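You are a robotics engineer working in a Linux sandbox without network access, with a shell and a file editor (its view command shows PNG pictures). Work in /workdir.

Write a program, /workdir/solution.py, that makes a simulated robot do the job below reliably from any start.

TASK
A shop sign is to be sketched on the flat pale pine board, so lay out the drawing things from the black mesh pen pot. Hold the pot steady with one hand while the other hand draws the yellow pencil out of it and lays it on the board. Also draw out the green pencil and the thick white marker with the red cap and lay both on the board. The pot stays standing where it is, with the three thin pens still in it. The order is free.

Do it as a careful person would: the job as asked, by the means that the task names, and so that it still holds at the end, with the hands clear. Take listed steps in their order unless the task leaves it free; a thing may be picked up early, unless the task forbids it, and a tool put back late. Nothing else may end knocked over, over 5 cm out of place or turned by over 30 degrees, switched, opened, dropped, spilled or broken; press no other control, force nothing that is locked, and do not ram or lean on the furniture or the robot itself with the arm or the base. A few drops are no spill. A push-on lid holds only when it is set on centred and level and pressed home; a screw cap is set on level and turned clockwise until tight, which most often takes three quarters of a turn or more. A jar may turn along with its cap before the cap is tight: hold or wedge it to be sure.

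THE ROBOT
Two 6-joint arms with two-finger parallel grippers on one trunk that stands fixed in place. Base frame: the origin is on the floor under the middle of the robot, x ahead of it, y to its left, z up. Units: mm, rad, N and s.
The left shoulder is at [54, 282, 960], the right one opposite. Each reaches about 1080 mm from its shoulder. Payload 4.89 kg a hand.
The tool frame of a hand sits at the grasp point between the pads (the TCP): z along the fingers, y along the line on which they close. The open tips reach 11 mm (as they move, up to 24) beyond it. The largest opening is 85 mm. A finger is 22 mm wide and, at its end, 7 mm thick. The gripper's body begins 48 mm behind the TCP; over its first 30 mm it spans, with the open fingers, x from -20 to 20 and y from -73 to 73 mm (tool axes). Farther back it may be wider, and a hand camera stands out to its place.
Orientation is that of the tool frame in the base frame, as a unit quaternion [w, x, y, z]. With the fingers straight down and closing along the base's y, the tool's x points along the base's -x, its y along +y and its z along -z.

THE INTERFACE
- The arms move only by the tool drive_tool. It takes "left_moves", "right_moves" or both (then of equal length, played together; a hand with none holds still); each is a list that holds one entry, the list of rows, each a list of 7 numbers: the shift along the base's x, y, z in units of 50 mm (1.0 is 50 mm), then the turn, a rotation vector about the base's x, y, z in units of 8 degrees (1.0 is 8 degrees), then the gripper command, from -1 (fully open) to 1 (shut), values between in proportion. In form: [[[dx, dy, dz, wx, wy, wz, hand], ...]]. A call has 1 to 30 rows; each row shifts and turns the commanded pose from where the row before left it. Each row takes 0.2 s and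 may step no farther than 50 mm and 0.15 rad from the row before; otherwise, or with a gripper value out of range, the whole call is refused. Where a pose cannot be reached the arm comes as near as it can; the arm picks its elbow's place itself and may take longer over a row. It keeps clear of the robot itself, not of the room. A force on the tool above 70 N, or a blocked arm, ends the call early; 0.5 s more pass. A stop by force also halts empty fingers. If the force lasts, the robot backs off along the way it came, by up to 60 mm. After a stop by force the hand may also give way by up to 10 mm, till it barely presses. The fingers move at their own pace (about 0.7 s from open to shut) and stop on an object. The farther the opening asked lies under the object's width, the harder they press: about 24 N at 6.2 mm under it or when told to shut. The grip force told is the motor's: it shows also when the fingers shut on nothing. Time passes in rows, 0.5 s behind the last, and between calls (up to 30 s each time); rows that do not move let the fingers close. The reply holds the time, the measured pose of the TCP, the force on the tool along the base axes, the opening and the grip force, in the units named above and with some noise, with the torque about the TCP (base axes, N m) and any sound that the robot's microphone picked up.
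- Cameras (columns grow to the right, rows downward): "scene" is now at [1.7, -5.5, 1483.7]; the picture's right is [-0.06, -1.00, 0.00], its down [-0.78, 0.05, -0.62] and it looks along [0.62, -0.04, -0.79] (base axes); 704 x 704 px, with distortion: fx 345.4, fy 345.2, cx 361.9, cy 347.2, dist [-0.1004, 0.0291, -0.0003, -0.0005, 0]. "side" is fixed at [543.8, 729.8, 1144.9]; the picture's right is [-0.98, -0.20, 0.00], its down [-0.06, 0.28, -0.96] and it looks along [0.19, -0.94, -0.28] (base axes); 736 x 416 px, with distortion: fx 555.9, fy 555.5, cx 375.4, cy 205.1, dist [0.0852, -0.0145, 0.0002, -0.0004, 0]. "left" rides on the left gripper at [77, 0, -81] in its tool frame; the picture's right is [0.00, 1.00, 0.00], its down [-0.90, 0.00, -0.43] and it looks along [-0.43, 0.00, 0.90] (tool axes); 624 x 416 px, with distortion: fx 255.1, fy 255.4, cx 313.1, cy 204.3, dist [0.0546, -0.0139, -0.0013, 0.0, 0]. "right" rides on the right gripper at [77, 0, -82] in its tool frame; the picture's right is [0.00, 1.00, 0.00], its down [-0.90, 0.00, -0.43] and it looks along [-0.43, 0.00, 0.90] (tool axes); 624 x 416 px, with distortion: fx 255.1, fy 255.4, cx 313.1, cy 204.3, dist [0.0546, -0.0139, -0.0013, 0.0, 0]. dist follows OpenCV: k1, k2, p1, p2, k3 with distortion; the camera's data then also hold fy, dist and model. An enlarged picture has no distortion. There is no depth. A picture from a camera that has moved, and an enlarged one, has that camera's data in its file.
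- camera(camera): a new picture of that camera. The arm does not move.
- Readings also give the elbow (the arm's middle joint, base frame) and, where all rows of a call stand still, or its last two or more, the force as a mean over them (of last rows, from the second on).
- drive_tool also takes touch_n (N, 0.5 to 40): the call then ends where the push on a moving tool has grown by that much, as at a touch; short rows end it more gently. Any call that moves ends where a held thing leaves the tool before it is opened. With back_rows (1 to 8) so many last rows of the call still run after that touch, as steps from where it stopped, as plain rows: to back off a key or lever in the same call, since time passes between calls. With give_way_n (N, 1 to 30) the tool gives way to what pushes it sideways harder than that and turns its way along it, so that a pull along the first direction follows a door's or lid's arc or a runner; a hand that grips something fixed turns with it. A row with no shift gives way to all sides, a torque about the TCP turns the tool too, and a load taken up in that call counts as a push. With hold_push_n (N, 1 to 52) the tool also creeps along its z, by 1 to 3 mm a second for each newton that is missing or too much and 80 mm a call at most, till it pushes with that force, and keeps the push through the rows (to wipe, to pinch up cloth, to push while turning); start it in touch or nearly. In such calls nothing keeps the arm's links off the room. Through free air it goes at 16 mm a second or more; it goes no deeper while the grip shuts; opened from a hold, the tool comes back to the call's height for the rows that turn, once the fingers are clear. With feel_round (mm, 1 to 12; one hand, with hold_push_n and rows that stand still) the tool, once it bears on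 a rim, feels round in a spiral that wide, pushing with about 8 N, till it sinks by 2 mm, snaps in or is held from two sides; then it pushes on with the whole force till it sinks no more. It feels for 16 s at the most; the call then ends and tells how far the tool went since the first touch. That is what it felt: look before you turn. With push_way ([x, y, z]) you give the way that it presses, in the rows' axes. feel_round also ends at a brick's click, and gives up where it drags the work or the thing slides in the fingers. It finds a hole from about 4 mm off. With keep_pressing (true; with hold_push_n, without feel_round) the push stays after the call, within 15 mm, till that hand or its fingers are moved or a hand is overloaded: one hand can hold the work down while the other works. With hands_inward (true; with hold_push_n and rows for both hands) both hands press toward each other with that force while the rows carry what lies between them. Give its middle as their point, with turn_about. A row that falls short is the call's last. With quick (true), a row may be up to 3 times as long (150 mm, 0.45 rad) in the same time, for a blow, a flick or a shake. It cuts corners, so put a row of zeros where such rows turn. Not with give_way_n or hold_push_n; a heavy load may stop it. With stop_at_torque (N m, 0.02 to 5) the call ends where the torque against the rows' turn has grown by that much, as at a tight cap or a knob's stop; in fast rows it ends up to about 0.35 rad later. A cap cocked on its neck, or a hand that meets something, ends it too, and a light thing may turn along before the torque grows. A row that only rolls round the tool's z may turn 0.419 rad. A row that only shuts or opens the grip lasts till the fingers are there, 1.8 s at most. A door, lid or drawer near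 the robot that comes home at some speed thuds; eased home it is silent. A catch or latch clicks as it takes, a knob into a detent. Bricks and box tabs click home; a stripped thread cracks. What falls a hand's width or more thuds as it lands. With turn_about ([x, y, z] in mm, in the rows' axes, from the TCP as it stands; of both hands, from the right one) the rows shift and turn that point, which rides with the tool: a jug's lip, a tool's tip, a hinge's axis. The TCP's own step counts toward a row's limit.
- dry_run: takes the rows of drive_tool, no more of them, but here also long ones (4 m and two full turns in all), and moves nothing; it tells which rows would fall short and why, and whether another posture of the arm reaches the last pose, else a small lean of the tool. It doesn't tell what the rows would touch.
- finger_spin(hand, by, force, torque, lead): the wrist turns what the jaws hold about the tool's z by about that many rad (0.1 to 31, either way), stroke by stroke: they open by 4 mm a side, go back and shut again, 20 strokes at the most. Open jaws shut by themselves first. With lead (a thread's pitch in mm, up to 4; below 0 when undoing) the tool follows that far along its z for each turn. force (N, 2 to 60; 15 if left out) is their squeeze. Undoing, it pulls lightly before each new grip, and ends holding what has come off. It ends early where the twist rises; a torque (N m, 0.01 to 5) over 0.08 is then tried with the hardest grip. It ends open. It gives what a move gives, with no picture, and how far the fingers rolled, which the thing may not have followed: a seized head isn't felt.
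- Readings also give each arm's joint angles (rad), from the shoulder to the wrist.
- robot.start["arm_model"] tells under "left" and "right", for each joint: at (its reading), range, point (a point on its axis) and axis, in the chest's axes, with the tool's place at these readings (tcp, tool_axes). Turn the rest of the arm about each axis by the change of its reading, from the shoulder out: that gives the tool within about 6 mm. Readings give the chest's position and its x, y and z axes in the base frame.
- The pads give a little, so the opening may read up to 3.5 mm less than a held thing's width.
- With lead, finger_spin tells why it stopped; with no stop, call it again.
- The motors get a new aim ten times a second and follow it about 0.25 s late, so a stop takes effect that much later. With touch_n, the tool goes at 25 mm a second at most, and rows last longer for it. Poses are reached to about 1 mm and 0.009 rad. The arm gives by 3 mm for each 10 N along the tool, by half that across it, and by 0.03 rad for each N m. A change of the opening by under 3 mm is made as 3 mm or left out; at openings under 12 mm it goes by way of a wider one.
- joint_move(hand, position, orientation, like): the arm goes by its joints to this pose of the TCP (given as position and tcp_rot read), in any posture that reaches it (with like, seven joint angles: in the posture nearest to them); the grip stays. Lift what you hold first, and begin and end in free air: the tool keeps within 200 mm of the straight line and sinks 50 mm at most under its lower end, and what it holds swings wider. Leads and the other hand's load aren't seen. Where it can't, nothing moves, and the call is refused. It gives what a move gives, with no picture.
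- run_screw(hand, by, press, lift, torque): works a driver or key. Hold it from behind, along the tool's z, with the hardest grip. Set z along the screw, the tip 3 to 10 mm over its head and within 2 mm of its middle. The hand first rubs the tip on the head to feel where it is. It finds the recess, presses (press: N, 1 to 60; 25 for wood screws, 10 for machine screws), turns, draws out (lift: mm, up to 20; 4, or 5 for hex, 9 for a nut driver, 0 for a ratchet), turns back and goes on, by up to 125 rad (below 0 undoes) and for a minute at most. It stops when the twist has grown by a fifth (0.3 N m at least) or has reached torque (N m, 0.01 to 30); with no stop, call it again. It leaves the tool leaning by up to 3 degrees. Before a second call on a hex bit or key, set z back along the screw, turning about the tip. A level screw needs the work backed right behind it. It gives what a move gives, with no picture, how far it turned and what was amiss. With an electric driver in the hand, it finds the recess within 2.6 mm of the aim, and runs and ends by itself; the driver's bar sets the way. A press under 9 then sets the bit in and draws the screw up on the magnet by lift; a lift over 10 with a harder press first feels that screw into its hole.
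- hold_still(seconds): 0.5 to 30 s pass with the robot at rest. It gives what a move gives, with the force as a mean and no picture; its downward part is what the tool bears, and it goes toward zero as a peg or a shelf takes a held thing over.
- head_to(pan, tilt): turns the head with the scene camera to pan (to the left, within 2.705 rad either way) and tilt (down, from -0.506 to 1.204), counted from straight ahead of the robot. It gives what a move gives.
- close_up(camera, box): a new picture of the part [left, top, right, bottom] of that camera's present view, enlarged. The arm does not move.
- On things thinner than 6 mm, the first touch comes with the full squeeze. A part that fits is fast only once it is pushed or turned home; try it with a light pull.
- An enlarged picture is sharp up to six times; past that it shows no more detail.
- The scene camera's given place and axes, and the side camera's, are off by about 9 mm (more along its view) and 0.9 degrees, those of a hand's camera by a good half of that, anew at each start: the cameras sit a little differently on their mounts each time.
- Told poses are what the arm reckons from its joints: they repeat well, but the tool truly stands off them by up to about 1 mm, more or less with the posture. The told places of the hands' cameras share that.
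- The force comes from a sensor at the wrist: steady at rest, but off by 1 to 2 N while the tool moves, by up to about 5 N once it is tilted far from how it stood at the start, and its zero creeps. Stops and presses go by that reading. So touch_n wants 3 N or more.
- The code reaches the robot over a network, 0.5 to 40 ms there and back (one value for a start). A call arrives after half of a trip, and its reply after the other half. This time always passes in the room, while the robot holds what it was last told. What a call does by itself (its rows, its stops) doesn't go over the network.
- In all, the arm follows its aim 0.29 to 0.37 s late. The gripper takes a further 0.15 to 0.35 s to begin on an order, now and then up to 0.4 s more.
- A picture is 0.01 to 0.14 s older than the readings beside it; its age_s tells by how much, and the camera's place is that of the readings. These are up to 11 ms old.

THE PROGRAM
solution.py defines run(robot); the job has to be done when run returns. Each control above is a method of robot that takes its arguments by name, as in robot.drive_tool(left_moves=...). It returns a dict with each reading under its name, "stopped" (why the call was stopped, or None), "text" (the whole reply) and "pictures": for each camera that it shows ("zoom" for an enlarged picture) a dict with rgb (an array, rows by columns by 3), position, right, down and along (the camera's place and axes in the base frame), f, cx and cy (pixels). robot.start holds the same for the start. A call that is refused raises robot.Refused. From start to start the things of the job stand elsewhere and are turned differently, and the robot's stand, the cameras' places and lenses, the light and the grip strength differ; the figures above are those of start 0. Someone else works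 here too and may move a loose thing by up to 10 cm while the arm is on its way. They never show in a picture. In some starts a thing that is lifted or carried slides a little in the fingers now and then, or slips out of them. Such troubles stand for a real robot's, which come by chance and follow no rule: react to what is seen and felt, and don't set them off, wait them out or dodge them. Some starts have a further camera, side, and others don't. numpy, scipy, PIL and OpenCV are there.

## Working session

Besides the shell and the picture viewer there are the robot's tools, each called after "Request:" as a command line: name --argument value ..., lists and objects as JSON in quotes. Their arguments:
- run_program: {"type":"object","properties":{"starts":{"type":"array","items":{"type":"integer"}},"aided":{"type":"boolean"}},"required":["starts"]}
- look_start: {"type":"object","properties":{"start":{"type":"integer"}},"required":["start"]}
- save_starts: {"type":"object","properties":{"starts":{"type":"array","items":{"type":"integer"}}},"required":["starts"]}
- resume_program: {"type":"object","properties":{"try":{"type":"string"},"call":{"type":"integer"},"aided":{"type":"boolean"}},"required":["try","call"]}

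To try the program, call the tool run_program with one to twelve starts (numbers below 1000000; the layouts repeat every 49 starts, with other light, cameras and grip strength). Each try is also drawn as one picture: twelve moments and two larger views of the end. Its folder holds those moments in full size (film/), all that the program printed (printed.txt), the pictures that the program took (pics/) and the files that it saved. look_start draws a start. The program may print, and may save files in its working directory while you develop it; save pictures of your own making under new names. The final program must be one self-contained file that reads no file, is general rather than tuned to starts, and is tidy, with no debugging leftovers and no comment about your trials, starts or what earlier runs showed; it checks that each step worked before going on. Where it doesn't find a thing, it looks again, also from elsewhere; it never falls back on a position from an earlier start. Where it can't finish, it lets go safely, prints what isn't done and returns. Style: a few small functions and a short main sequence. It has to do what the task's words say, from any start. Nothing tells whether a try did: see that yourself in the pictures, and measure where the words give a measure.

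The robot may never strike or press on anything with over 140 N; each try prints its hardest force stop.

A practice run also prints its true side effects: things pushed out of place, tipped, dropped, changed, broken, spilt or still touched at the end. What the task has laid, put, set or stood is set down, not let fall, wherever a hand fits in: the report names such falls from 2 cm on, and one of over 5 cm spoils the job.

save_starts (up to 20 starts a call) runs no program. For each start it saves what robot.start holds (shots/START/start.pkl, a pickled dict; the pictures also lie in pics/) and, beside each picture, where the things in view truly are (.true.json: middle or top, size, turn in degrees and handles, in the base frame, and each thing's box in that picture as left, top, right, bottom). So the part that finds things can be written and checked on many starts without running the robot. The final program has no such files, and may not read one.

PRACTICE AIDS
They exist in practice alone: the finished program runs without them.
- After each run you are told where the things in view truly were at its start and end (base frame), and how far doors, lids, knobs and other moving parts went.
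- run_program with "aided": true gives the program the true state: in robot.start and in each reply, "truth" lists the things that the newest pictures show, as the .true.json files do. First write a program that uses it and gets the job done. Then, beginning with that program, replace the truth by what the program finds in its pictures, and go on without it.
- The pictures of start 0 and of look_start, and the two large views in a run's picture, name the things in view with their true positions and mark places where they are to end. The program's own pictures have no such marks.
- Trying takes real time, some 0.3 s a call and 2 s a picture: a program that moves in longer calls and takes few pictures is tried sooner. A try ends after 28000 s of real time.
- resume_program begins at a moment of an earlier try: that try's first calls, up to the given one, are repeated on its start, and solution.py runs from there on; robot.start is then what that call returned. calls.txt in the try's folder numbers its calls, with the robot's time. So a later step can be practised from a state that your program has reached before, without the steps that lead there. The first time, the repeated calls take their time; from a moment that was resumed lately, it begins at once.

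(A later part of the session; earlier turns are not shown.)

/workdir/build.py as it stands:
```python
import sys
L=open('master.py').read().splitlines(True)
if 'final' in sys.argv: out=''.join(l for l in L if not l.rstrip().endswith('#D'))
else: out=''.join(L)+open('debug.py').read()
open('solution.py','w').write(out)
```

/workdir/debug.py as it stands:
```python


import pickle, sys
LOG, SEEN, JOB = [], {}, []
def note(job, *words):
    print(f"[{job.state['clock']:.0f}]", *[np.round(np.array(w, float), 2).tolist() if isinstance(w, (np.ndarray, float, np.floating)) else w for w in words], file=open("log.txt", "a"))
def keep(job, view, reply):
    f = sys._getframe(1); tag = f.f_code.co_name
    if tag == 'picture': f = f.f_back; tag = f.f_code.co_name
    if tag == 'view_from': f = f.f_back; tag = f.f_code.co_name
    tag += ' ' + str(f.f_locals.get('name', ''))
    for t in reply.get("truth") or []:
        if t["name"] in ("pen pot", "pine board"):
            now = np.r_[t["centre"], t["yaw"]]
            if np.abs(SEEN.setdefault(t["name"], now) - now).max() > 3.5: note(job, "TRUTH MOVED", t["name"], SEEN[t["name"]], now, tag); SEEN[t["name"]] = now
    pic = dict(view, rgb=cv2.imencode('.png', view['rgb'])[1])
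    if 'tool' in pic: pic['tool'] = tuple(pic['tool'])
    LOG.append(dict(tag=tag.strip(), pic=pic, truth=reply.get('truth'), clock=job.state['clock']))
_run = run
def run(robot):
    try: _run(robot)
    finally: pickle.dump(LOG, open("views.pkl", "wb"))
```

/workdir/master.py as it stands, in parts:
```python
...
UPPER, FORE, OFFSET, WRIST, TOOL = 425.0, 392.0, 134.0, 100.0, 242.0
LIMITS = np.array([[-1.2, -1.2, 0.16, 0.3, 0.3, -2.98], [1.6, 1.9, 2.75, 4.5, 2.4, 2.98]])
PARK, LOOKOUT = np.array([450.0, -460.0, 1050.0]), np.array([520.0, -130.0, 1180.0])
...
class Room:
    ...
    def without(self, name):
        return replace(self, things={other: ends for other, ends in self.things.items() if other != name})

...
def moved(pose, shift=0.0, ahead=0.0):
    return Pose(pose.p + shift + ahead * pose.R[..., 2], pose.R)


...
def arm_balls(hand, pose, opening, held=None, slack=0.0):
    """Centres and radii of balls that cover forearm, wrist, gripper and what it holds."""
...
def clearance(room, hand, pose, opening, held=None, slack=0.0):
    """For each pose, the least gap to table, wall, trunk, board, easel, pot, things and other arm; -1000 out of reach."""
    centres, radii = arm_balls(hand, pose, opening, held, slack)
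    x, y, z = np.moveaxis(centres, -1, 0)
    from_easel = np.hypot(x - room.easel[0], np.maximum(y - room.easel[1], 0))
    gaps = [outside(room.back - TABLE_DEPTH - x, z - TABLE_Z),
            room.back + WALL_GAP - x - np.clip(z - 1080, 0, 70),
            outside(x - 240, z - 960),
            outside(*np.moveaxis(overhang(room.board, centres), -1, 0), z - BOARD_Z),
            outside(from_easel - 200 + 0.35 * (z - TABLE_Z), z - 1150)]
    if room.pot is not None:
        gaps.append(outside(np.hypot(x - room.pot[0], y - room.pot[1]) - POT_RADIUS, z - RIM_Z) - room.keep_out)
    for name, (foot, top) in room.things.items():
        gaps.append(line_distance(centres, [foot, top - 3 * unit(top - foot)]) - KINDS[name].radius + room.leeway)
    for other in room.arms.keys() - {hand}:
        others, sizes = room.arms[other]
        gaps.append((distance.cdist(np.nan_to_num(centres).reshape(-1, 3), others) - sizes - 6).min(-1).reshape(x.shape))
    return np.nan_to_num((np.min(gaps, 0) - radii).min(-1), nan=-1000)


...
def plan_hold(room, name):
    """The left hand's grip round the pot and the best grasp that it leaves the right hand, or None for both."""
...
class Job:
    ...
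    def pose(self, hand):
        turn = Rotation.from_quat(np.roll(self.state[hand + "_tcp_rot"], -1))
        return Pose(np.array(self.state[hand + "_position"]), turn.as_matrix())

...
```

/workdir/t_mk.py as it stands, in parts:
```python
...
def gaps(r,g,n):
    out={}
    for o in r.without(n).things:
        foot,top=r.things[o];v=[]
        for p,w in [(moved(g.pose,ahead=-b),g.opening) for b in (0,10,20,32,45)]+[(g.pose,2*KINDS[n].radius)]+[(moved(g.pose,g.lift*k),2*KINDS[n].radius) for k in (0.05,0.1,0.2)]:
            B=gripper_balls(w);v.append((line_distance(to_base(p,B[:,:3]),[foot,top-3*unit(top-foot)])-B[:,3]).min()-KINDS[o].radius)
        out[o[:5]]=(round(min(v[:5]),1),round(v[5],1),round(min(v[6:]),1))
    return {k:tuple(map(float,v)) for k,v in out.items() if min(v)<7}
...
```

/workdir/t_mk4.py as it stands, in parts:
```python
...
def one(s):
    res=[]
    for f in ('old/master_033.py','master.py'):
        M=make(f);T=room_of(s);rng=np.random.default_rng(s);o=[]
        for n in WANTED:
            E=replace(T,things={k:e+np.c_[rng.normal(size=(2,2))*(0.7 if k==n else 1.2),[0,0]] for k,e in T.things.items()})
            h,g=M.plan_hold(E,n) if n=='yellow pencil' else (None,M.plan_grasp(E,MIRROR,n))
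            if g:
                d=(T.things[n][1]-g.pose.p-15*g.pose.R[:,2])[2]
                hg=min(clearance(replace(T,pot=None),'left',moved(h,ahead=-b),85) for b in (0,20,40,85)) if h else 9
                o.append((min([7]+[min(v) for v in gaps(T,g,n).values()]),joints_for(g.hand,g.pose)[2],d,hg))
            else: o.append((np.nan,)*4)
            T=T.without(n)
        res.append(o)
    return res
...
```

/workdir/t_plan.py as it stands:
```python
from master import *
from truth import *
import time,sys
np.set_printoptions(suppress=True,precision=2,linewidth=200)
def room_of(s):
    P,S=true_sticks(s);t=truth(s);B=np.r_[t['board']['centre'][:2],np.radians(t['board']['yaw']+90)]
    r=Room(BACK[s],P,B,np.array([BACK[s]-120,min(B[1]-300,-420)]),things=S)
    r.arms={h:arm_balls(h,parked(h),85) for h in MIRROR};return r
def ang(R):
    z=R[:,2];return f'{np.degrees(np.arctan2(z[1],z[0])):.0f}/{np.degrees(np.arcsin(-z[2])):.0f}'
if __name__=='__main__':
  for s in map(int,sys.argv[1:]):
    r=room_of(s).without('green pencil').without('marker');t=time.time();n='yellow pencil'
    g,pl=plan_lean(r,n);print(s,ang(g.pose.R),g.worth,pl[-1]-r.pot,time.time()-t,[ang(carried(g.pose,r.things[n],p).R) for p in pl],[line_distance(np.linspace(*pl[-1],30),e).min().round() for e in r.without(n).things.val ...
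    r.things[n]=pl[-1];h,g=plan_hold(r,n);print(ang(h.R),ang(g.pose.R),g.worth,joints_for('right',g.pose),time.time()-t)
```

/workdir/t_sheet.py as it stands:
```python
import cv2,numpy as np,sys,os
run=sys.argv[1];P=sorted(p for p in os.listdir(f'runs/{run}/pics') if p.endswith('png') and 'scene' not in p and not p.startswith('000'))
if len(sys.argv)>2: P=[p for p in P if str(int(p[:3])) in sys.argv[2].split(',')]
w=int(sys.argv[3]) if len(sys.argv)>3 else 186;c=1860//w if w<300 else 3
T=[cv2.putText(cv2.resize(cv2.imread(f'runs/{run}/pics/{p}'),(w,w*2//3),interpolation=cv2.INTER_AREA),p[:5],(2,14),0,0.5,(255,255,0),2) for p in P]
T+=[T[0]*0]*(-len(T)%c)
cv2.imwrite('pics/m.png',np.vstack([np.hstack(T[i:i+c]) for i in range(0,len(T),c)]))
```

```bash
cd /workdir && cat > t_ab.py <<'E'
import pickle,re,numpy as np,collections
out=pickle.load(open('runs/044_start3047/probe.pkl','rb'))
hit=collections.defaultdict(list); ok=collections.defaultdict(list)
c=lambda i: 'cap' if i==0 else 'fore' if i<=5 else 'w1' if i==6 else 'wrist' if i<14 else 'grip'
for pot,h,text,g,pairs,D,GA,AG,GG in out:
    m=re.search(r'\(row (\d+): ([^;)]*)',text)
    last=31
    if m:
        last=int(m.group(1))
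        i,j=pairs[last]
        hit[(m.group(2),c(i),c(j))].append((round(g[last-1]),round(g[last])))
    for k in range(last):
        i,j=pairs[k]; ok[(c(i),c(j))].append(g[k])
for k,v in hit.items(): print(k,sorted(v))
for k,v in ok.items(): print('ok',k,np.round(np.sort(v)[:6]))
E
python3 t_ab.py
```

```text
('the arm would meet the other arm', 'grip', 'wrist') [(-14, -28), (-14, -20), (-13, -29), (-12, -23), (-10, -17), (-7, -13), (-6, -18), (-4, -11), (-4, -9), (-3, -14), (-3, -6), (-2, -11), (-1, -16), (-1, -10), (1, -12), (1, -7), (2, -12), (2, -11), (2, -9), (2, -8), (7, -11), (8, -2), (10, -3), (13, 1), (26, 17), (29, 23)]
('the arm would meet the other arm', 'grip', 'grip') [(-42, -42), (-34, -31), (-25, -35), (-20, -26), (-17, -22), (-17, -21), (-16, -15), (-15, -26), (-11, -15), (-8, -15), (-8, -13), (-6, -13), (-3, -7), (-2, -9), (3, 6), (6, 11), (22, 19), (24, 14), (27, 20), (34, 28)]
('the arm would meet the other arm', 'grip', 'cap') [(33, 21), (34, 26), (48, 38)]
('the arm would meet the other arm', 'wrist', 'cap') [(20, 9), (21, 12), (24, 14), (25, 15), (26, 18), (28, 15), (29, 18), (30, 19), (33, 19), (33, 21), (36, 25), (36, 25), (37, 22), (37, 27), (38, 26), (39, 27), (39, 34), (40, 29), (40, 30), (41, 26), (41, 29), (42, 29), (42, 32), (43, 32), (44, 33), (44, 36), (45, 32), (45, 35), (46, 35), (46, 36), (47, 36), (48, 34), (48, 34), (48, 34), (48, 37), (49, 36), (50, 37), (51, 38), (51, 41), (53, 41), (53, 42), (55, 40), (56, 41), (56, 45), (57, 43), (58, 50)]
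('the arm would meet the other arm', 'wrist', 'wrist') [(0, -5), (2, -6), (11, 7)]
('the arm would meet the other arm', 'wrist', 'grip') [(-10, -21), (3, -5)]
ok ('grip', 'grip') [-45. -42. -35. -34. -33. -32.]
ok ('grip', 'wrist') [-14. -14. -13. -12. -10.  -7.]
ok ('grip', 'cap') [33. 34. 43. 45. 48. 52.]
ok ('wrist', 'cap') [20. 21. 24. 25. 25. 26.]
ok ('wrist', 'grip') [-18. -16. -11. -11. -10. -10.]
ok ('wrist', 'wrist') [-0.  2.  7. 11. 14. 18.]
```

```bash
cd /workdir && cat truth.py; cat t_ph.py; nproc
```

```text
import json,glob,pickle,numpy as np
def truth(s):
    th={}
    for f in glob.glob(f'/workdir/shots/{s}/pics/*.true.json'):
        for t in json.load(open(f))['things']:
            th[(t['name'],tuple(t['centre']))]=t
    th=list(th.values())
    g=lambda n,tilt=None:([t for t in th if t['name']==n and (tilt is None or t['tilt']==tilt)]+[None])[0]
    return dict(pot=g('pen pot'),board=g('pine board'),yellow=g('pencil',96),green=g('pencil',83),marker=g('marker pen'),easel=g('table easel'),card=g('earring card'))
def start(s): return pickle.load(open(f'/workdir/shots/{s}/start.pkl','rb'))
import cv2
def views(path):
    out=pickle.load(open(path+'/views.pkl','rb'))
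    for v in out: v['pic']['rgb']=cv2.imdecode(v['pic']['rgb'],1)
    return out
def sheet(ims,cols,name='m',w=None):
    if w: ims=[cv2.resize(i,(w,int(w*ims[0].shape[0]/ims[0].shape[1])),interpolation=cv2.INTER_AREA) for i in ims]
    ims=[np.dstack([i]*3) if i.ndim==2 else i for i in ims]
    ims=ims+[ims[0]*0]*(-len(ims)%cols)
    cv2.imwrite(f'/workdir/pics/{name}.png',np.vstack([np.hstack(ims[i:i+cols]) for i in range(0,len(ims),cols)])[...,::-1])
def true_sticks(s):
    t=truth(s%49);p=np.array(t['pot']['centre']);p[2]=735;a=t['pot']['yaw'];out={}
    for n,(r,d,lean,L) in {'yellow pencil':(32.1,60.3,6.3,172),'green pencil':(32,-119.1,6.7,172),'marker':(16.7,172.8,0,135),'red pen':(28.5,-57.7,6.8,142),'blue pen':(28.1,-1.6,7,142),'black pen':(28.1,118.3,6.8,142)}.items():
        e=np.array([np.cos(np.radians(a+d)),np.sin(np.radians(a+d)),0]);w=np.sin(np.radians(lean))*e+[0,0,np.cos(np.radians(lean))]
        c=p+r*e+[0,0,3+L/2*w[2]];out[n]=np.array([c-L/2*w,c+L/2*w])
    return p,out
BACK={s:928 for s in range(49)};BACK.update({s:978 for s in (5,6,10,12,14,16,18,25,27,28,29,30,31,43)});BACK[9]=1078
from t_plan import *
import re,glob
from multiprocessing import Pool
def one(f):
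    out=[];L=open(f).read().splitlines();s=[l for l in L if '] survey' in l]
    g=lambda l,i:np.array(eval(re.findall(r'\[[-0-9., ]+\]',l)[i]))
    V=views(f[:-8]);groups=[];cur=[]
    for v in V+[dict(tag='')]:
        if v['tag']=='take_views': cur.append(v)
        elif cur: groups.append(cur[:-1]);cur=[]
    if len(groups)!=len(s): return out
    for k,(G,l,b) in enumerate(list(zip(groups,s,' \n'.join(L).split('] survey')[1:]))[:6]):
        vs=[corrected(dict(v['pic'],tool=Pose(*v['pic']['tool'])),g(l,1 if v['pic']['hand']=='left' else 2)) for v in G]
        pot,_,vs=find_pot(vs,g(l,3))
        for n,kind in KINDS.items():
            m=re.search(r'\]    '+n+r' ([0-9.]+) (\[\[.*\]\])',b)
            if not m: continue
            e=np.array(eval(m.group(2)));band=[max(kind.bands,key=lambda band:band[3])]
            per=[float(stick_score([v],kind.radius,band,pot+98*UP)(e)) for v in vs]
            out.append((f[5:-8],k,n,float(m.group(1)),round(np.median(per),2).item(),np.round(per,2).tolist()))
    return out
if __name__=='__main__':
    fs=sorted(glob.glob('runs/019*/log.txt')+glob.glob('runs/02[0789]*/log.txt')+glob.glob('runs/038*/log.txt'))
    R=sum(Pool(2).map(one,fs),[])
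    for n in KINDS:
        Q=sorted([r for r in R if r[2]==n],key=lambda r:r[3]);lo=[r for r in Q if r[3]<0.16];hi=[r for r in Q if r[3]>=0.16]
        print(n,len(lo),len(hi),'max median of low',max([0]+[r[4] for r in lo]),'min medians of high',sorted(r[4] for r in hi)[:5])
        for r in lo[-2:]+hi[:2]: print('   ',r[:2],r[3:])
2
```

```bash
cd /workdir && cat t_plan.py | head -40
```

```text
from master import *
from truth import *
import time,sys
np.set_printoptions(suppress=True,precision=2,linewidth=200)
def room_of(s):
    P,S=true_sticks(s);t=truth(s);B=np.r_[t['board']['centre'][:2],np.radians(t['board']['yaw']+90)]
    r=Room(BACK[s],P,B,np.array([BACK[s]-120,min(B[1]-300,-420)]),things=S)
    r.arms={h:arm_balls(h,parked(h),85) for h in MIRROR};return r
def ang(R):
    z=R[:,2];return f'{np.degrees(np.arctan2(z[1],z[0])):.0f}/{np.degrees(np.arcsin(-z[2])):.0f}'
if __name__=='__main__':
  for s in map(int,sys.argv[1:]):
    r=room_of(s).without('green pencil').without('marker');t=time.time();n='yellow pencil'
    g,pl=plan_lean(r,n);print(s,ang(g.pose.R),g.worth,pl[-1]-r.pot,time.time()-t,[ang(carried(g.pose,r.things[n],p).R) for p in pl],[line_distance(np.linspace(*pl[-1],30),e).min().round() for e in r.without(n).things.values()])
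    r.things[n]=pl[-1];h,g=plan_hold(r,n);print(ang(h.R),ang(g.pose.R),g.worth,joints_for('right',g.pose),time.time()-t)
```

```bash
cd /workdir && python3 - <<'E'
s=open('master.py').read()
s=s.replace('''        others, sizes = room.arms[other]
        gaps.append((distance.cdist(np.nan_to_num(centres).reshape(-1, 3), others) - sizes - 6).min(-1).reshape(x.shape))
''','''        others, sizes = room.arms[other]
        sizes = sizes + np.r_[ELBOW_MARGIN, np.full(len(sizes) - 1, ARM_MARGIN)]
        gaps.append((distance.cdist(np.nan_to_num(centres).reshape(-1, 3), others) - sizes).min(-1).reshape(x.shape))
''')
s=s.replace('''LIMITS = np.array([[-1.2''','''ELBOW_MARGIN, ARM_MARGIN = 52.0, 6.0
LIMITS = np.array([[-1.2''')
open('master.py','w').write(s)
E
cat > t_el.py <<'E'
from t_plan import *
import master
from multiprocessing import Pool
def one(s):
    out=[]
    for m in (6.,52.):
        master.ELBOW_MARGIN=m
        r=room_of(s).without('green pencil');n='yellow pencil'
        for lee in (0,2,4):
            r.leeway=lee
            h,g=plan_hold(r,n)
            if h: break
        if not h: out.append('none');continue
        master.ELBOW_MARGIN=0.
        c,sz=arm_balls('left',h,80.)
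        d=min((np.linalg.norm(arm_balls('right',moved(g.pose,g.lift*t),0.)[0]-c[0],axis=1)-arm_balls('right',g.pose,0.)[1]).min()-64 for t in (0,.5,1,1.3))
        out.append(f'lee{lee} hold {ang(h.R)} grasp {ang(g.pose.R)} w{g.worth:.1f} elbow {d:.0f}')
    return s,out
if __name__=='__main__':
    for s,o in Pool(2).map(one,range(49)):
        if o[0]!=o[1] or 'none' in o or int(o[0].split()[-1])<90: print(s,o)
E
time python3 t_el.py
```

```text
25 ['lee0 hold -70/20 grasp -5/30 w21.1 elbow 82', 'lee0 hold -70/20 grasp -5/30 w21.1 elbow 82']
26 ['lee0 hold -50/20 grasp 100/50 w20.3 elbow 255', 'lee0 hold -50/20 grasp 95/46 w20.5 elbow 253']
32 ['none', 'none']
42 ['none', 'none']
47 ['lee0 hold -50/20 grasp 5/26 w21.2 elbow 39', 'lee0 hold -50/20 grasp 25/30 w21.1 elbow 119']
real	8m49.182s
user	13m50.580s
sys	1m40.109s
```

```bash
cd /workdir && cp master.py old/master_045.py && python3 build.py final && grep -cE "note\(|keep\(|JOB|open\(|truth|#D|pickle" solution.py; python3 -c "import solution; print('ok')"; cp solution.py old/final_045.py; diff old/final_040.py solution.py
```

```text
0
ok
39a40
> ELBOW_MARGIN, ARM_MARGIN = 52.0, 6.0
481c482,483
<         gaps.append((distance.cdist(np.nan_to_num(centres).reshape(-1, 3), others) - sizes - 6).min(-1).reshape(x.shape))
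---
>         sizes = sizes + np.r_[ELBOW_MARGIN, np.full(len(sizes) - 1, ARM_MARGIN)]
>         gaps.append((distance.cdist(np.nan_to_num(centres).reshape(-1, 3), others) - sizes).min(-1).reshape(x.shape))
```

Request:
run_program --starts '[3085,3063,3070,3080,3073,3081,3048,3049,3050,3051,3052,3053]'

```text
start 3085: the program ran to its end; ended at 292 s after 126 calls; force stops 0; side effects: none; picture: runs/045_start3085/film.png
truly, at the start (base frame, mm): pen pot middle [733.0, 288.0, 784.0], turned 136.0 degrees; pencil middle [702.0, 279.0, 824.0], turned 17.0 degrees; pine board middle [776.0, -155.0, 745.0], turned -80.0 degrees; pencil middle [764.0, 297.0, 824.0], turned -162.0 degrees; marker pen middle [743.0, 275.0, 806.0], turned -118.0 degrees; pen middle [714.0, 308.0, 810.0], turned -42.0 degrees; pen middle [739.0, 316.0, 810.0], turned -104.0 degrees; pen middle [725.0, 261.0, 810.0], turned 72.0 degrees; earring card middle [906.0, 490.0, 1306.0], turned -90.0 degrees; earring card middle [906.0, 370.0, 1306.0], turned -90.0 degrees
truly, at the end (base frame, mm): pen pot middle [734.0, 288.0, 784.0], turned 136.0 degrees; pencil middle [764.0, -104.0, 759.0], turned 2.0 degrees; pine board middle [776.0, -155.0, 745.0], turned -80.0 degrees; pencil middle [784.0, -212.0, 759.0], turned 9.0 degrees; marker pen middle [773.0, -157.0, 763.0], turned 10.0 degrees; table easel middle [808.0, -570.0, 938.0], turned -138.0 degrees; pen middle [713.0, 307.0, 810.0], turned -32.0 degrees; pen middle [740.0, 316.0, 809.0], turned -104.0 degrees; pen middle [726.0, 261.0, 810.0], turned 72.0 degrees
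Done: both pencils and the marker lie on the board.

start 3063: the program ran to its end; ended at 286 s after 124 calls; force stops 0; side effects: none; picture: runs/045_start3063/film.png
truly, at the start (base frame, mm): pen pot middle [875.0, 181.0, 784.0], turned 110.0 degrees; pencil middle [843.0, 186.0, 824.0], turned -9.0 degrees; pine board middle [812.0, -122.0, 745.0], turned 31.0 degrees; pencil middle [907.0, 176.0, 824.0], turned 173.0 degrees; marker pen middle [879.0, 164.0, 806.0], turned -143.0 degrees; pen middle [866.0, 207.0, 810.0], turned -68.0 degrees; pen middle [892.0, 204.0, 810.0], turned -130.0 degrees; earring card middle [956.0, 420.0, 1306.0], turned -90.0 degrees; pen middle [856.0, 159.0, 810.0], turned 46.0 degrees; earring card middle [956.0, 540.0, 1306.0], turned -90.0 degrees; table easel middle [858.0, -520.0, 938.0], turned -138.0 degrees
truly, at the end (base frame, mm): pen pot middle [875.0, 180.0, 784.0], turned 110.0 degrees; pencil middle [764.0, -151.0, 759.0], turned -59.0 degrees; pine board middle [812.0, -122.0, 745.0], turned 31.0 degrees; pencil middle [861.0, -94.0, 759.0], turned -60.0 degrees; marker pen middle [814.0, -121.0, 763.0], turned -60.0 degrees; table easel middle [858.0, -520.0, 938.0], turned -138.0 degrees
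Done: both pencils and the marker lie on the board.

start 3070: the program ran to its end; ended at 515 s after 237 calls; force stops 0; side effects: none; picture: runs/045_start3070/film.png
truly, at the start (base frame, mm): pen pot middle [838.0, 410.0, 784.0], turned -136.0 degrees; pencil middle [846.0, 379.0, 824.0], turned 105.0 degrees; pine board middle [718.0, -97.0, 745.0], turned -6.0 degrees; pencil middle [830.0, 440.0, 824.0], turned -74.0 degrees; marker pen middle [852.0, 420.0, 806.0], turned -29.0 degrees; pen middle [810.0, 416.0, 810.0], turned -16.0 degrees; pen middle [817.0, 391.0, 810.0], turned 46.0 degrees
truly, at the end (base frame, mm): pen pot middle [841.0, 411.0, 784.0], turned -134.0 degrees; pencil middle [661.0, -89.0, 759.0], turned -96.0 degrees; pine board middle [718.0, -97.0, 745.0], turned -6.0 degrees; pencil middle [773.0, -98.0, 759.0], turned -96.0 degrees; marker pen middle [716.0, -89.0, 765.0], turned -96.0 degrees; table easel middle [808.0, -470.0, 938.0], turned -138.0 degrees; dust cloth middle [418.0, -759.0, 756.0], its own corners [[579.0, -820.0, 736.0], [400.0, -809.0, 736.0], [250.0, -709.0, 736.0], [471.0, -701.0, 738.0]], 20% lying open; pen middle [813.0, 417.0, 809.0], turned -15.0 degrees; pen middle [822.0, 390.0, 810.0], turned 58.0 degrees
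Looking again: the thing slipped out of the right hand
Looking again: the right hand did not get where it was sent
Done: both pencils and the marker lie on the board.

start 3080: the program ran to its end; ended at 373 s after 171 calls; force stops 0; side effects: none; picture: runs/045_start3080/film.png
truly, at the start (base frame, mm): pen pot middle [864.0, 360.0, 784.0], turned 1.0 degrees; pencil middle [880.0, 388.0, 824.0], turned -118.0 degrees; pine board middle [798.0, -91.0, 745.0], turned -26.0 degrees; pencil middle [849.0, 332.0, 824.0], turned 63.0 degrees; marker pen middle [848.0, 362.0, 806.0], turned 107.0 degrees; pen middle [851.0, 384.0, 810.0], turned -63.0 degrees
truly, at the end (base frame, mm): pen pot middle [864.0, 359.0, 784.0], turned 0.0 degrees; pencil middle [853.0, -112.0, 759.0], turned -102.0 degrees; pine board middle [798.0, -91.0, 745.0], turned -26.0 degrees; pencil middle [749.0, -62.0, 759.0], turned -116.0 degrees; marker pen middle [786.0, -89.0, 765.0], turned 64.0 degrees; table easel middle [808.0, -470.0, 938.0], turned -138.0 degrees; dust cloth middle [418.0, -759.0, 756.0], its own corners [[579.0, -820.0, 736.0], [400.0, -809.0, 736.0], [250.0, -709.0, 736.0], [471.0, -701.0, 738.0]], 20% lying open
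Done: both pencils and the marker lie on the board.

start 3073: the program ran to its end; ended at 280 s after 129 calls; force stops 0; side effects: none; picture: runs/045_start3073/film.png
truly, at the start (base frame, mm): pen pot middle [849.0, 192.0, 784.0], turned 171.0 degrees; pencil middle [829.0, 167.0, 824.0], turned 52.0 degrees; pine board middle [813.0, -107.0, 745.0], turned -18.0 degrees; pencil middle [869.0, 217.0, 824.0], turned -127.0 degrees; marker pen middle [865.0, 187.0, 806.0], turned -82.0 degrees
truly, at the end (base frame, mm): pen pot middle [849.0, 192.0, 784.0], turned 171.0 degrees; pencil middle [868.0, -124.0, 759.0], turned -102.0 degrees; pine board middle [813.0, -107.0, 745.0], turned -18.0 degrees; pencil middle [759.0, -93.0, 759.0], turned 72.0 degrees; marker pen middle [811.0, -107.0, 764.0], turned -99.0 degrees; table easel middle [808.0, -520.0, 938.0], turned -138.0 degrees
Done: both pencils and the marker lie on the board.

start 3081: the program ran to its end; ended at 344 s after 156 calls; force stops 0; side effects: none; picture: runs/045_start3081/film.png
truly, at the start (base frame, mm): pen pot middle [930.0, 172.0, 784.0], turned 175.0 degrees; pencil middle [912.0, 145.0, 824.0], turned 56.0 degrees; pine board middle [796.0, -94.0, 745.0], turned -6.0 degrees; pencil middle [948.0, 198.0, 824.0], turned -123.0 degrees; marker pen middle [946.0, 168.0, 806.0], turned -78.0 degrees
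truly, at the end (base frame, mm): pen pot middle [931.0, 172.0, 784.0], turned 175.0 degrees; pencil middle [852.0, -97.0, 759.0], turned -88.0 degrees; pine board middle [796.0, -94.0, 745.0], turned -6.0 degrees; pencil middle [737.0, -88.0, 759.0], turned -96.0 degrees; marker pen middle [795.0, -92.0, 764.0], turned -96.0 degrees; table easel middle [858.0, -520.0, 938.0], turned -138.0 degrees
Looking again: the thing slipped out of the left hand
Done: both pencils and the marker lie on the board.

start 3048: the program ran to its end; ended at 343 s after 155 calls; force stops 0; side effects: none; picture: runs/045_start3048/film.png
truly, at the start (base frame, mm): pen pot middle [788.0, 259.0, 784.0], turned 76.0 degrees; pencil middle [765.0, 281.0, 824.0], turned -43.0 degrees; pine board middle [754.0, -155.0, 745.0], turned 86.0 degrees; pencil middle [811.0, 237.0, 824.0], turned 138.0 degrees; marker pen middle [782.0, 243.0, 806.0], turned -178.0 degrees; pen middle [761.0, 252.0, 810.0], turned 12.0 degrees; pen middle [796.0, 286.0, 810.0], turned -102.0 degrees; pen middle [815.0, 268.0, 810.0], turned -164.0 degrees; earring card middle [956.0, 370.0, 1306.0], turned -90.0 degrees; earring card middle [956.0, 490.0, 1306.0], turned -90.0 degrees
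truly, at the end (base frame, mm): pen pot middle [788.0, 258.0, 784.0], turned 75.0 degrees; pencil middle [747.0, -211.0, 759.0], turned -4.0 degrees; pine board middle [754.0, -155.0, 745.0], turned 86.0 degrees; pencil middle [752.0, -100.0, 759.0], turned -4.0 degrees; marker pen middle [750.0, -155.0, 763.0], turned -3.0 degrees; table easel middle [858.0, -570.0, 938.0], turned -138.0 degrees; pen middle [760.0, 251.0, 810.0], turned 11.0 degrees
Looking again: the thing slipped out of the left hand
Done: both pencils and the marker lie on the board.

start 3049: the program ran to its end; ended at 289 s after 131 calls; force stops 0; side effects: none; picture: runs/045_start3049/film.png
truly, at the start (base frame, mm): pen pot middle [671.0, 313.0, 784.0], turned -176.0 degrees; pencil middle [657.0, 284.0, 824.0], turned 65.0 degrees; pine board middle [815.0, -160.0, 745.0], turned 174.0 degrees; pencil middle [685.0, 342.0, 824.0], turned -114.0 degrees; marker pen middle [688.0, 312.0, 806.0], turned -69.0 degrees; pen middle [654.0, 336.0, 810.0], turned -56.0 degrees; pen middle [643.0, 312.0, 810.0], turned 6.0 degrees; earring card middle [906.0, 540.0, 1306.0], turned -90.0 degrees; pen middle [686.0, 289.0, 810.0], turned 120.0 degrees; earring card middle [906.0, 420.0, 1306.0], turned -90.0 degrees
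truly, at the end (base frame, mm): pen pot middle [670.0, 312.0, 784.0], turned -176.0 degrees; pencil middle [871.0, -165.0, 759.0], turned -88.0 degrees; pine board middle [815.0, -160.0, 745.0], turned 174.0 degrees; pencil middle [760.0, -154.0, 759.0], turned -96.0 degrees; marker pen middle [812.0, -159.0, 764.0], turned -95.0 degrees; pen middle [653.0, 335.0, 809.0], turned -57.0 degrees; pen middle [642.0, 310.0, 810.0], turned 12.0 degrees; table easel middle [808.0, -520.0, 938.0], turned -138.0 degrees; pen middle [684.0, 288.0, 810.0], turned 113.0 degrees
Done: both pencils and the marker lie on the board.

start 3050: the program ran to its end; ended at 277 s after 127 calls; force stops 0; side effects: none; picture: runs/045_start3050/film.png
truly, at the start (base frame, mm): pen pot middle [913.0, 123.0, 784.0], turned 37.0 degrees; pencil middle [909.0, 154.0, 824.0], turned -82.0 degrees; pine board middle [794.0, -144.0, 745.0], turned 4.0 degrees; pencil middle [917.0, 91.0, 824.0], turned 99.0 degrees; marker pen middle [899.0, 114.0, 806.0], turned 144.0 degrees
truly, at the end (base frame, mm): pen pot middle [913.0, 122.0, 784.0], turned 37.0 degrees; pencil middle [824.0, -140.0, 759.0], turned -86.0 degrees; pine board middle [794.0, -144.0, 745.0], turned 4.0 degrees; pencil middle [740.0, -145.0, 759.0], turned -86.0 degrees; marker pen middle [784.0, -141.0, 763.0], turned -86.0 degrees; table easel middle [858.0, -570.0, 938.0], turned -138.0 degrees
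Done: both pencils and the marker lie on the board.

start 3051: the program ran to its end; ended at 282 s after 127 calls; force stops 0; side effects: pot of pens pen3 was pushed out of place; picture: runs/045_start3051/film.png
truly, at the start (base frame, mm): pen pot middle [855.0, -5.0, 784.0], turned -44.0 degrees; pencil middle [886.0, 4.0, 824.0], turned -163.0 degrees; pine board middle [751.0, -221.0, 745.0], turned -5.0 degrees; pencil middle [825.0, -15.0, 824.0], turned 19.0 degrees; marker pen middle [844.0, 8.0, 806.0], turned 63.0 degrees; table easel middle [808.0, -570.0, 938.0], turned -138.0 degrees; earring card middle [906.0, 370.0, 1306.0], turned -90.0 degrees; earring card middle [906.0, 490.0, 1306.0], turned -90.0 degrees; pen middle [862.0, 22.0, 810.0], turned -108.0 degrees; pen middle [849.0, -34.0, 810.0], turned 76.0 degrees; pen middle [875.0, -25.0, 810.0], turned 138.0 degrees; earring card middle [906.0, 370.0, 1446.0], turned -90.0 degrees
truly, at the end (base frame, mm): pen pot middle [855.0, -6.0, 784.0], turned -44.0 degrees; pencil middle [794.0, -225.0, 759.0], turned -95.0 degrees; pine board middle [751.0, -221.0, 745.0], turned -5.0 degrees; pencil middle [696.0, -217.0, 759.0], turned -96.0 degrees; marker pen middle [752.0, -222.0, 764.0], turned -96.0 degrees; table easel middle [808.0, -570.0, 938.0], turned -138.0 degrees
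Done: both pencils and the marker lie on the board.

start 3052: the program ran to its end; ended at 292 s after 128 calls; force stops 0; side effects: none; picture: runs/045_start3052/film.png
truly, at the start (base frame, mm): pen pot middle [798.0, 129.0, 784.0], turned -124.0 degrees; pencil middle [812.0, 100.0, 824.0], turned 117.0 degrees; pine board middle [873.0, -116.0, 745.0], turned -8.0 degrees; pencil middle [784.0, 157.0, 824.0], turned -62.0 degrees; marker pen middle [809.0, 141.0, 806.0], turned -18.0 degrees; pen middle [769.0, 130.0, 810.0], turned -4.0 degrees; pen middle [781.0, 106.0, 810.0], turned 58.0 degrees; pen middle [826.0, 126.0, 810.0], turned 172.0 degrees; table easel middle [858.0, -470.0, 938.0], turned -138.0 degrees
truly, at the end (base frame, mm): pen pot middle [798.0, 128.0, 784.0], turned -125.0 degrees; pencil middle [933.0, -121.0, 759.0], turned -83.0 degrees; pine board middle [873.0, -116.0, 745.0], turned -8.0 degrees; pencil middle [821.0, -109.0, 759.0], turned -98.0 degrees; marker pen middle [884.0, -116.0, 765.0], turned -97.0 degrees; table easel middle [858.0, -470.0, 938.0], turned -138.0 degrees; dust cloth middle [468.0, -759.0, 756.0], its own corners [[629.0, -820.0, 736.0], [450.0, -809.0, 736.0], [300.0, -709.0, 736.0], [521.0, -701.0, 738.0]], 20% lying open
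Done: both pencils and the marker lie on the board.

start 3053: the program ran to its end; ended at 286 s after 126 calls; force stops 0; side effects: none; picture: runs/045_start3053/film.png
truly, at the start (base frame, mm): pen pot middle [820.0, 266.0, 784.0], turned 89.0 degrees; pencil middle [793.0, 282.0, 824.0], turned -30.0 degrees; pine board middle [706.0, -174.0, 745.0], turned 81.0 degrees; pencil middle [848.0, 250.0, 824.0], turned 151.0 degrees; marker pen middle [818.0, 249.0, 806.0], turned -164.0 degrees; pen middle [795.0, 253.0, 810.0], turned 25.0 degrees; pen middle [821.0, 294.0, 810.0], turned -89.0 degrees; pen middle [845.0, 281.0, 810.0], turned -151.0 degrees; earring card middle [906.0, 420.0, 1306.0], turned -90.0 degrees
truly, at the end (base frame, mm): pen pot middle [820.0, 265.0, 784.0], turned 90.0 degrees; pencil middle [712.0, -121.0, 759.0], turned -9.0 degrees; pine board middle [706.0, -174.0, 745.0], turned 81.0 degrees; pencil middle [695.0, -232.0, 759.0], turned -9.0 degrees; marker pen middle [703.0, -175.0, 764.0], turned -9.0 degrees; table easel middle [808.0, -520.0, 938.0], turned -138.0 degrees
Done: both pencils and the marker lie on the board.
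```

```bash
cd /workdir && python3 t_sheet.py 045_start3051 && cp pics/m.png pics/m1.png && python3 t_sheet.py 045_start3070 && cp pics/m.png pics/m2.png
```

```text
(no output)
```

View /workdir/pics/m1.png

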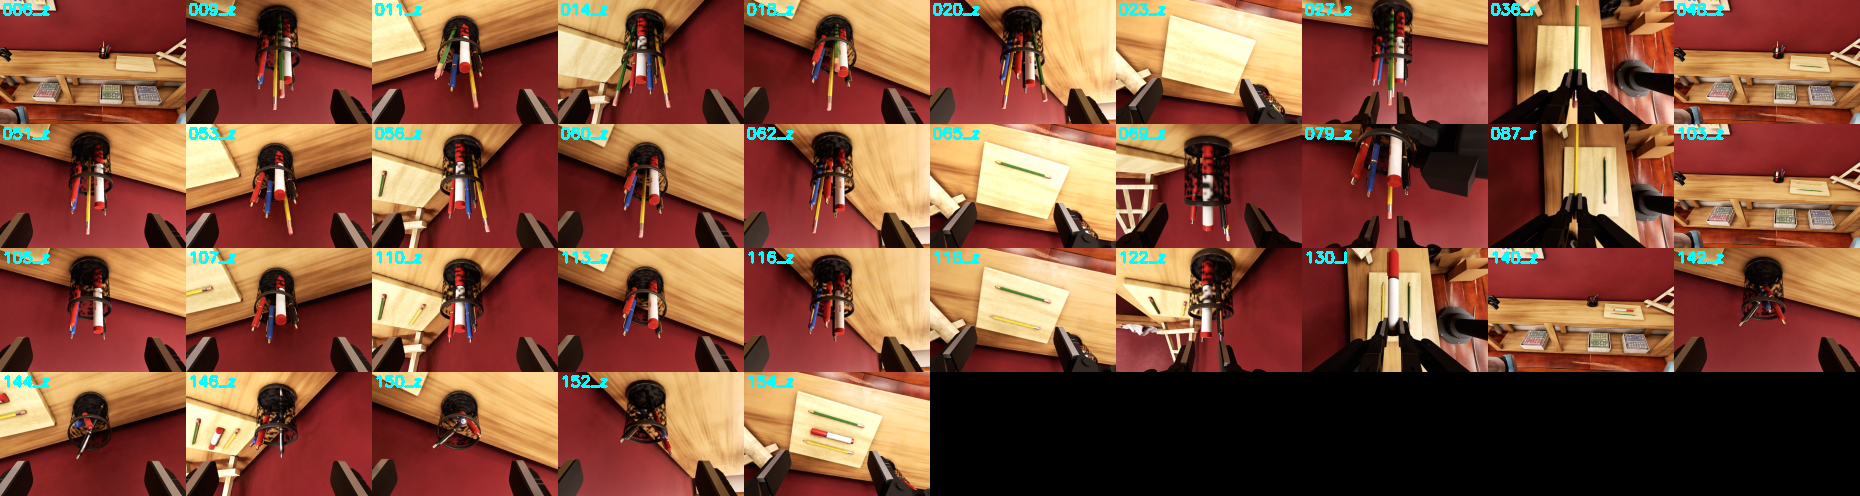

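View /workdir/pics/m2.png

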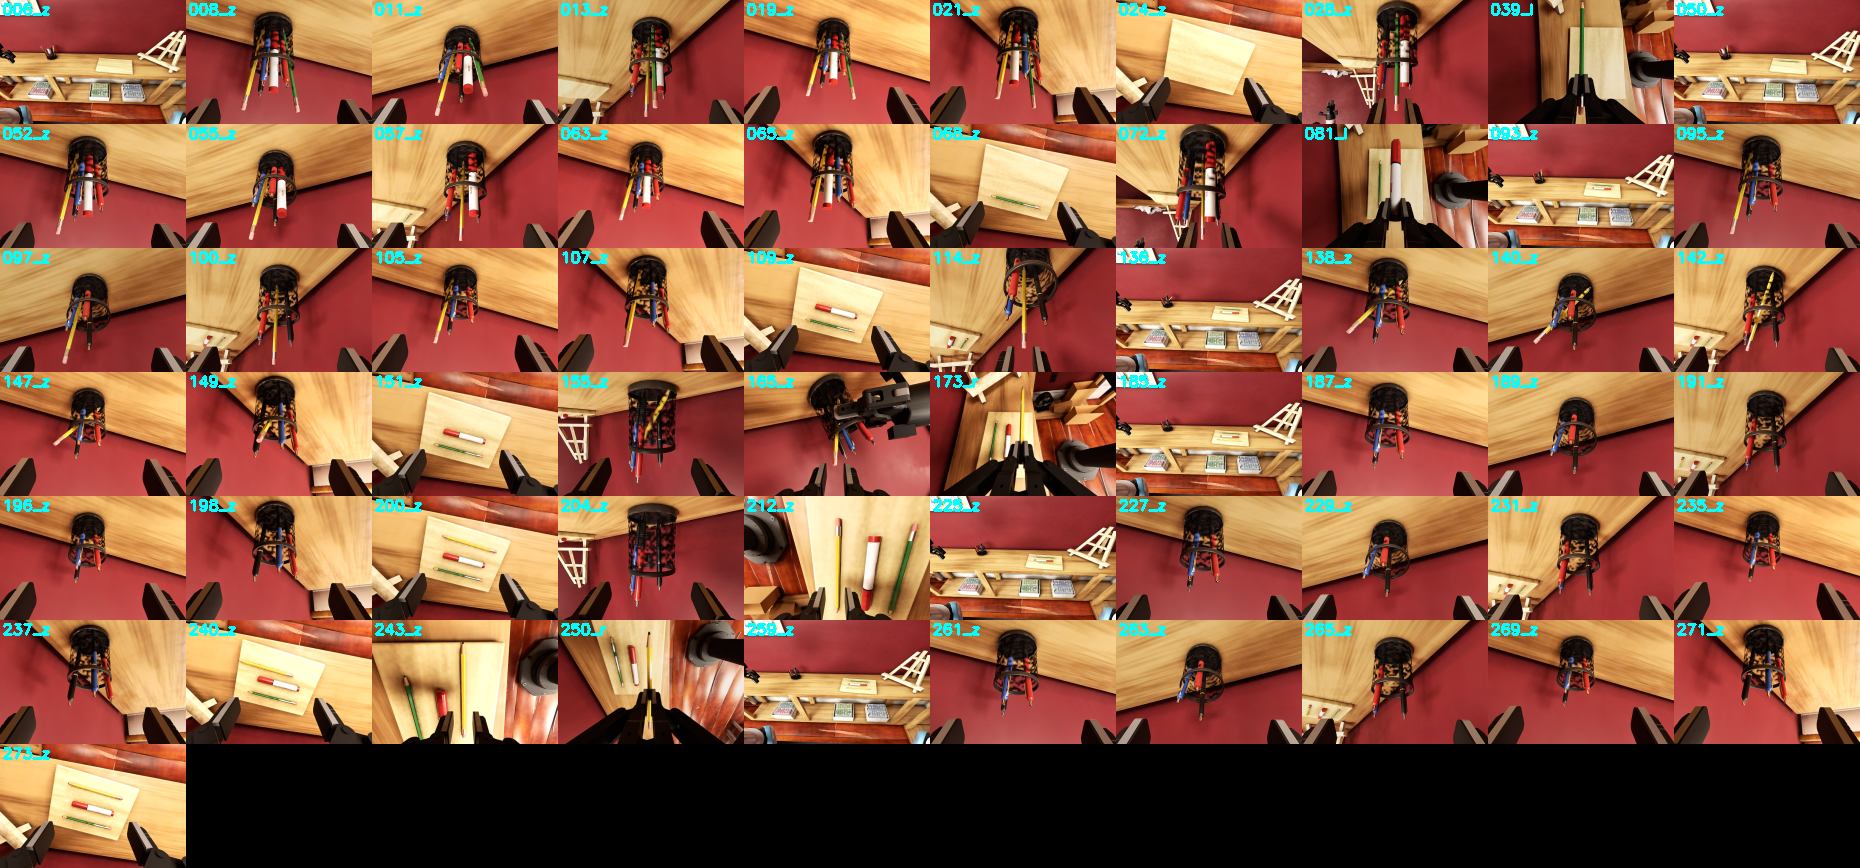

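```bash
cd /workdir && sed -n 92,112p runs/045_start3051/calls.txt | tr '\n' ';'; echo; ls runs/045_start3051/film | head -20; cat > solution.py <<'E'
def run(robot):
    s = robot.start
    print({k: v for k, v in s.items() if k.startswith("left_") and "joint" not in k})
    robot.head_to(pan=0.0, tilt=0.65)
    r = robot.camera(camera="left")
    for t in r.get("truth", []):
        if "pen" in t["name"]:
            print(t["name"], t.get("centre"), t.get("yaw"), t.get("tilt"))
    robot.close_up(camera="left", box=[195, 60, 429, 270])
E
```

```text
92 199.1 s close_up;93 202.2 s drive_tool;94 202.2 s close_up;95 205.4 s drive_tool;96 217.5 s drive_tool;97 217.5 s close_up;98 218.6 s drive_tool;99 221.3 s drive_tool;100 223.4 s drive_tool;101 227.7 s drive_tool;102 234.0 s drive_tool;103 235.7 s drive_tool;104 235.7 s camera;105 238.0 s drive_tool;106 240.3 s drive_tool;107 242.4 s drive_tool;108 244.9 s drive_tool;109 250.4 s drive_tool;110 253.1 s drive_tool;111 254.1 s head_to;112 254.1 s camera;
00_0s.png
01_12s.png
02_31s.png
03_55s.png
04_75s.png
05_87s.png
06_117s.png
07_144s.png
08_172s.png
09_199s.png
10_250s.png
11_282s.png
```

Request:
resume_program --try "045_start3051" --call 100 --aided true

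```text
start 3051: the program ran to its end; ended at 225 s after 3 calls; force stops 0; side effects: pot of pens pen3 was pushed out of place; pot of pens marker4 is still touched; pot of pens pen6 is still touched; picture: runs/046_start3051/film.png
truly, at the start (base frame, mm): pen pot middle [855.0, -5.0, 784.0], turned -44.0 degrees; pencil middle [886.0, 4.0, 824.0], turned -163.0 degrees; pine board middle [751.0, -221.0, 745.0], turned -5.0 degrees; pencil middle [825.0, -15.0, 824.0], turned 19.0 degrees; marker pen middle [844.0, 8.0, 806.0], turned 63.0 degrees; table easel middle [808.0, -570.0, 938.0], turned -138.0 degrees; earring card middle [906.0, 370.0, 1306.0], turned -90.0 degrees; earring card middle [906.0, 490.0, 1306.0], turned -90.0 degrees; pen middle [862.0, 22.0, 810.0], turned -108.0 degrees; pen middle [849.0, -34.0, 810.0], turned 76.0 degrees; pen middle [875.0, -25.0, 810.0], turned 138.0 degrees; earring card middle [906.0, 370.0, 1446.0], turned -90.0 degrees
truly, at the end (base frame, mm): pen pot middle [855.0, -6.0, 784.0], turned -44.0 degrees; pencil middle [794.0, -225.0, 759.0], turned -95.0 degrees; pine board middle [751.0, -221.0, 745.0], turned -5.0 degrees; pencil middle [696.0, -217.0, 759.0], turned -96.0 degrees; marker pen middle [842.0, 6.0, 807.0], turned 167.0 degrees; pen middle [833.0, -12.0, 806.0], turned -37.0 degrees; pen middle [850.0, -17.0, 798.0], turned 2.0 degrees; pen middle [866.0, -6.0, 799.0], turned 116.0 degrees; table easel middle [808.0, -570.0, 938.0], turned -138.0 degrees
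{'left_position': [841.9, 16.9, 869.9], 'left_tcp_rot': [0.361, 0.552, 0.688, -0.304], 'left_contact_force': [-1.7, 2.4, -2.2], 'left_mean force': [-1.62, 2.28, -2.04], 'left_torque': [-0.52, -0.13, 0.2], 'left_finger_gap': 16.8, 'left_grip_force': 34.8, 'left_elbow': [409.9, 379.9, 1197.9]}
pen pot [855.0, -6.0, 784.0] -44.0 0
pencil [794.0, -225.0, 759.0] -95.0 126
pencil [696.0, -217.0, 759.0] -96.0 180
marker pen [842.0, 6.0, 807.0] 167.0 90
pen [833.0, -12.0, 806.0] -37.0 99
pen [850.0, -17.0, 798.0] 2.0 56
pen [866.0, -6.0, 799.0] 116.0 81
```

Request:
resume_program --try "045_start3051" --call 101 --aided true

```text
start 3051: the program ran to its end; ended at 229 s after 3 calls; force stops 0; side effects: pot of pens pen3 was pushed out of place; pot of pens marker4 is still touched; picture: runs/047_start3051/film.png
truly, at the start (base frame, mm): pen pot middle [855.0, -5.0, 784.0], turned -44.0 degrees; pencil middle [886.0, 4.0, 824.0], turned -163.0 degrees; pine board middle [751.0, -221.0, 745.0], turned -5.0 degrees; pencil middle [825.0, -15.0, 824.0], turned 19.0 degrees; marker pen middle [844.0, 8.0, 806.0], turned 63.0 degrees; table easel middle [808.0, -570.0, 938.0], turned -138.0 degrees; earring card middle [906.0, 370.0, 1306.0], turned -90.0 degrees; earring card middle [906.0, 490.0, 1306.0], turned -90.0 degrees; pen middle [862.0, 22.0, 810.0], turned -108.0 degrees; pen middle [849.0, -34.0, 810.0], turned 76.0 degrees; pen middle [875.0, -25.0, 810.0], turned 138.0 degrees; earring card middle [906.0, 370.0, 1446.0], turned -90.0 degrees
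truly, at the end (base frame, mm): pen pot middle [855.0, -6.0, 784.0], turned -44.0 degrees; pencil middle [794.0, -225.0, 759.0], turned -95.0 degrees; pine board middle [751.0, -221.0, 745.0], turned -5.0 degrees; pencil middle [696.0, -217.0, 759.0], turned -96.0 degrees; marker pen middle [842.0, 7.0, 969.0], turned 169.0 degrees; pen middle [833.0, -6.0, 806.0], turned -44.0 degrees; pen middle [866.0, -6.0, 799.0], turned 116.0 degrees; pen middle [850.0, -16.0, 798.0], turned 1.0 degrees; table easel middle [808.0, -570.0, 938.0], turned -138.0 degrees; earring card middle [906.0, 370.0, 1306.0], turned -90.0 degrees
{'left_position': [841.7, 17.9, 1032.8], 'left_tcp_rot': [0.361, 0.552, 0.688, -0.304], 'left_contact_force': [-2.0, 2.0, -3.8], 'left_torque': [-0.65, -0.19, 0.23], 'left_finger_gap': 16.8, 'left_grip_force': 34.7, 'left_elbow': [357.0, 385.0, 1262.0]}
pen pot [855.0, -6.0, 784.0] -44.0 0
pencil [794.0, -225.0, 759.0] -95.0 126
pencil [696.0, -217.0, 759.0] -96.0 180
marker pen [842.0, 7.0, 969.0] 169.0 90
pen [833.0, -6.0, 806.0] -44.0 101
pen [866.0, -6.0, 799.0] 116.0 81
pen [850.0, -16.0, 798.0] 1.0 56
```

Request:
resume_program --try "045_start3051" --call 99 --aided true

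```text
start 3051: the program ran to its end; ended at 222 s after 3 calls; force stops 0; side effects: pot of pens pen3 was pushed out of place; pot of pens pen6 is still touched; picture: runs/048_start3051/film.png
truly, at the start (base frame, mm): pen pot middle [855.0, -5.0, 784.0], turned -44.0 degrees; pencil middle [886.0, 4.0, 824.0], turned -163.0 degrees; pine board middle [751.0, -221.0, 745.0], turned -5.0 degrees; pencil middle [825.0, -15.0, 824.0], turned 19.0 degrees; marker pen middle [844.0, 8.0, 806.0], turned 63.0 degrees; table easel middle [808.0, -570.0, 938.0], turned -138.0 degrees; earring card middle [906.0, 370.0, 1306.0], turned -90.0 degrees; earring card middle [906.0, 490.0, 1306.0], turned -90.0 degrees; pen middle [862.0, 22.0, 810.0], turned -108.0 degrees; pen middle [849.0, -34.0, 810.0], turned 76.0 degrees; pen middle [875.0, -25.0, 810.0], turned 138.0 degrees; earring card middle [906.0, 370.0, 1446.0], turned -90.0 degrees
truly, at the end (base frame, mm): pen pot middle [855.0, -6.0, 784.0], turned -44.0 degrees; pencil middle [794.0, -225.0, 759.0], turned -95.0 degrees; pine board middle [751.0, -221.0, 745.0], turned -5.0 degrees; pencil middle [696.0, -217.0, 759.0], turned -96.0 degrees; marker pen middle [843.0, 6.0, 806.0], turned 60.0 degrees; pen middle [833.0, -16.0, 807.0], turned -27.0 degrees; pen middle [866.0, -6.0, 799.0], turned 116.0 degrees; pen middle [851.0, -20.0, 798.0], turned 6.0 degrees; table easel middle [808.0, -570.0, 938.0], turned -138.0 degrees
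{'left_position': [841.8, 16.8, 869.9], 'left_tcp_rot': [0.361, 0.552, 0.688, -0.304], 'left_contact_force': [-1.5, 2.2, -2.1], 'left_torque': [-0.5, -0.1, 0.18], 'left_finger_gap': 28.3, 'left_grip_force': 0.0, 'left_elbow': [410.0, 380.0, 1198.0]}
pen pot [855.0, -6.0, 784.0] -44.0 0
pencil [794.0, -225.0, 759.0] -95.0 126
pencil [696.0, -217.0, 759.0] -96.0 180
marker pen [843.0, 6.0, 806.0] 60.0 90
pen [833.0, -16.0, 807.0] -27.0 96
pen [866.0, -6.0, 799.0] 116.0 81
pen [851.0, -20.0, 798.0] 6.0 58
```

```bash
cd /workdir && ls runs/048_start3051/pics runs/046_start3051/pics | tail -30; python3 - <<'E'
import cv2,glob,numpy as np
a=cv2.imread('runs/045_start3051/pics/122_zoom.png')
T=[a]
for r in ('048','046'):
    f=sorted(glob.glob(f'runs/{r}_start3051/pics/*zoom.png'))[-1];T.append(cv2.imread(f))
T=[cv2.resize(t,(int(t.shape[1]*480/t.shape[0]),480)) for t in T]
cv2.imwrite('pics/m.png',np.hstack(T))
E
```

```text
runs/046_start3051/pics:
128_left.json
128_left.png
129_zoom.json
129_zoom.png

runs/048_start3051/pics:
127_left.json
127_left.png
128_zoom.json
128_zoom.png
```

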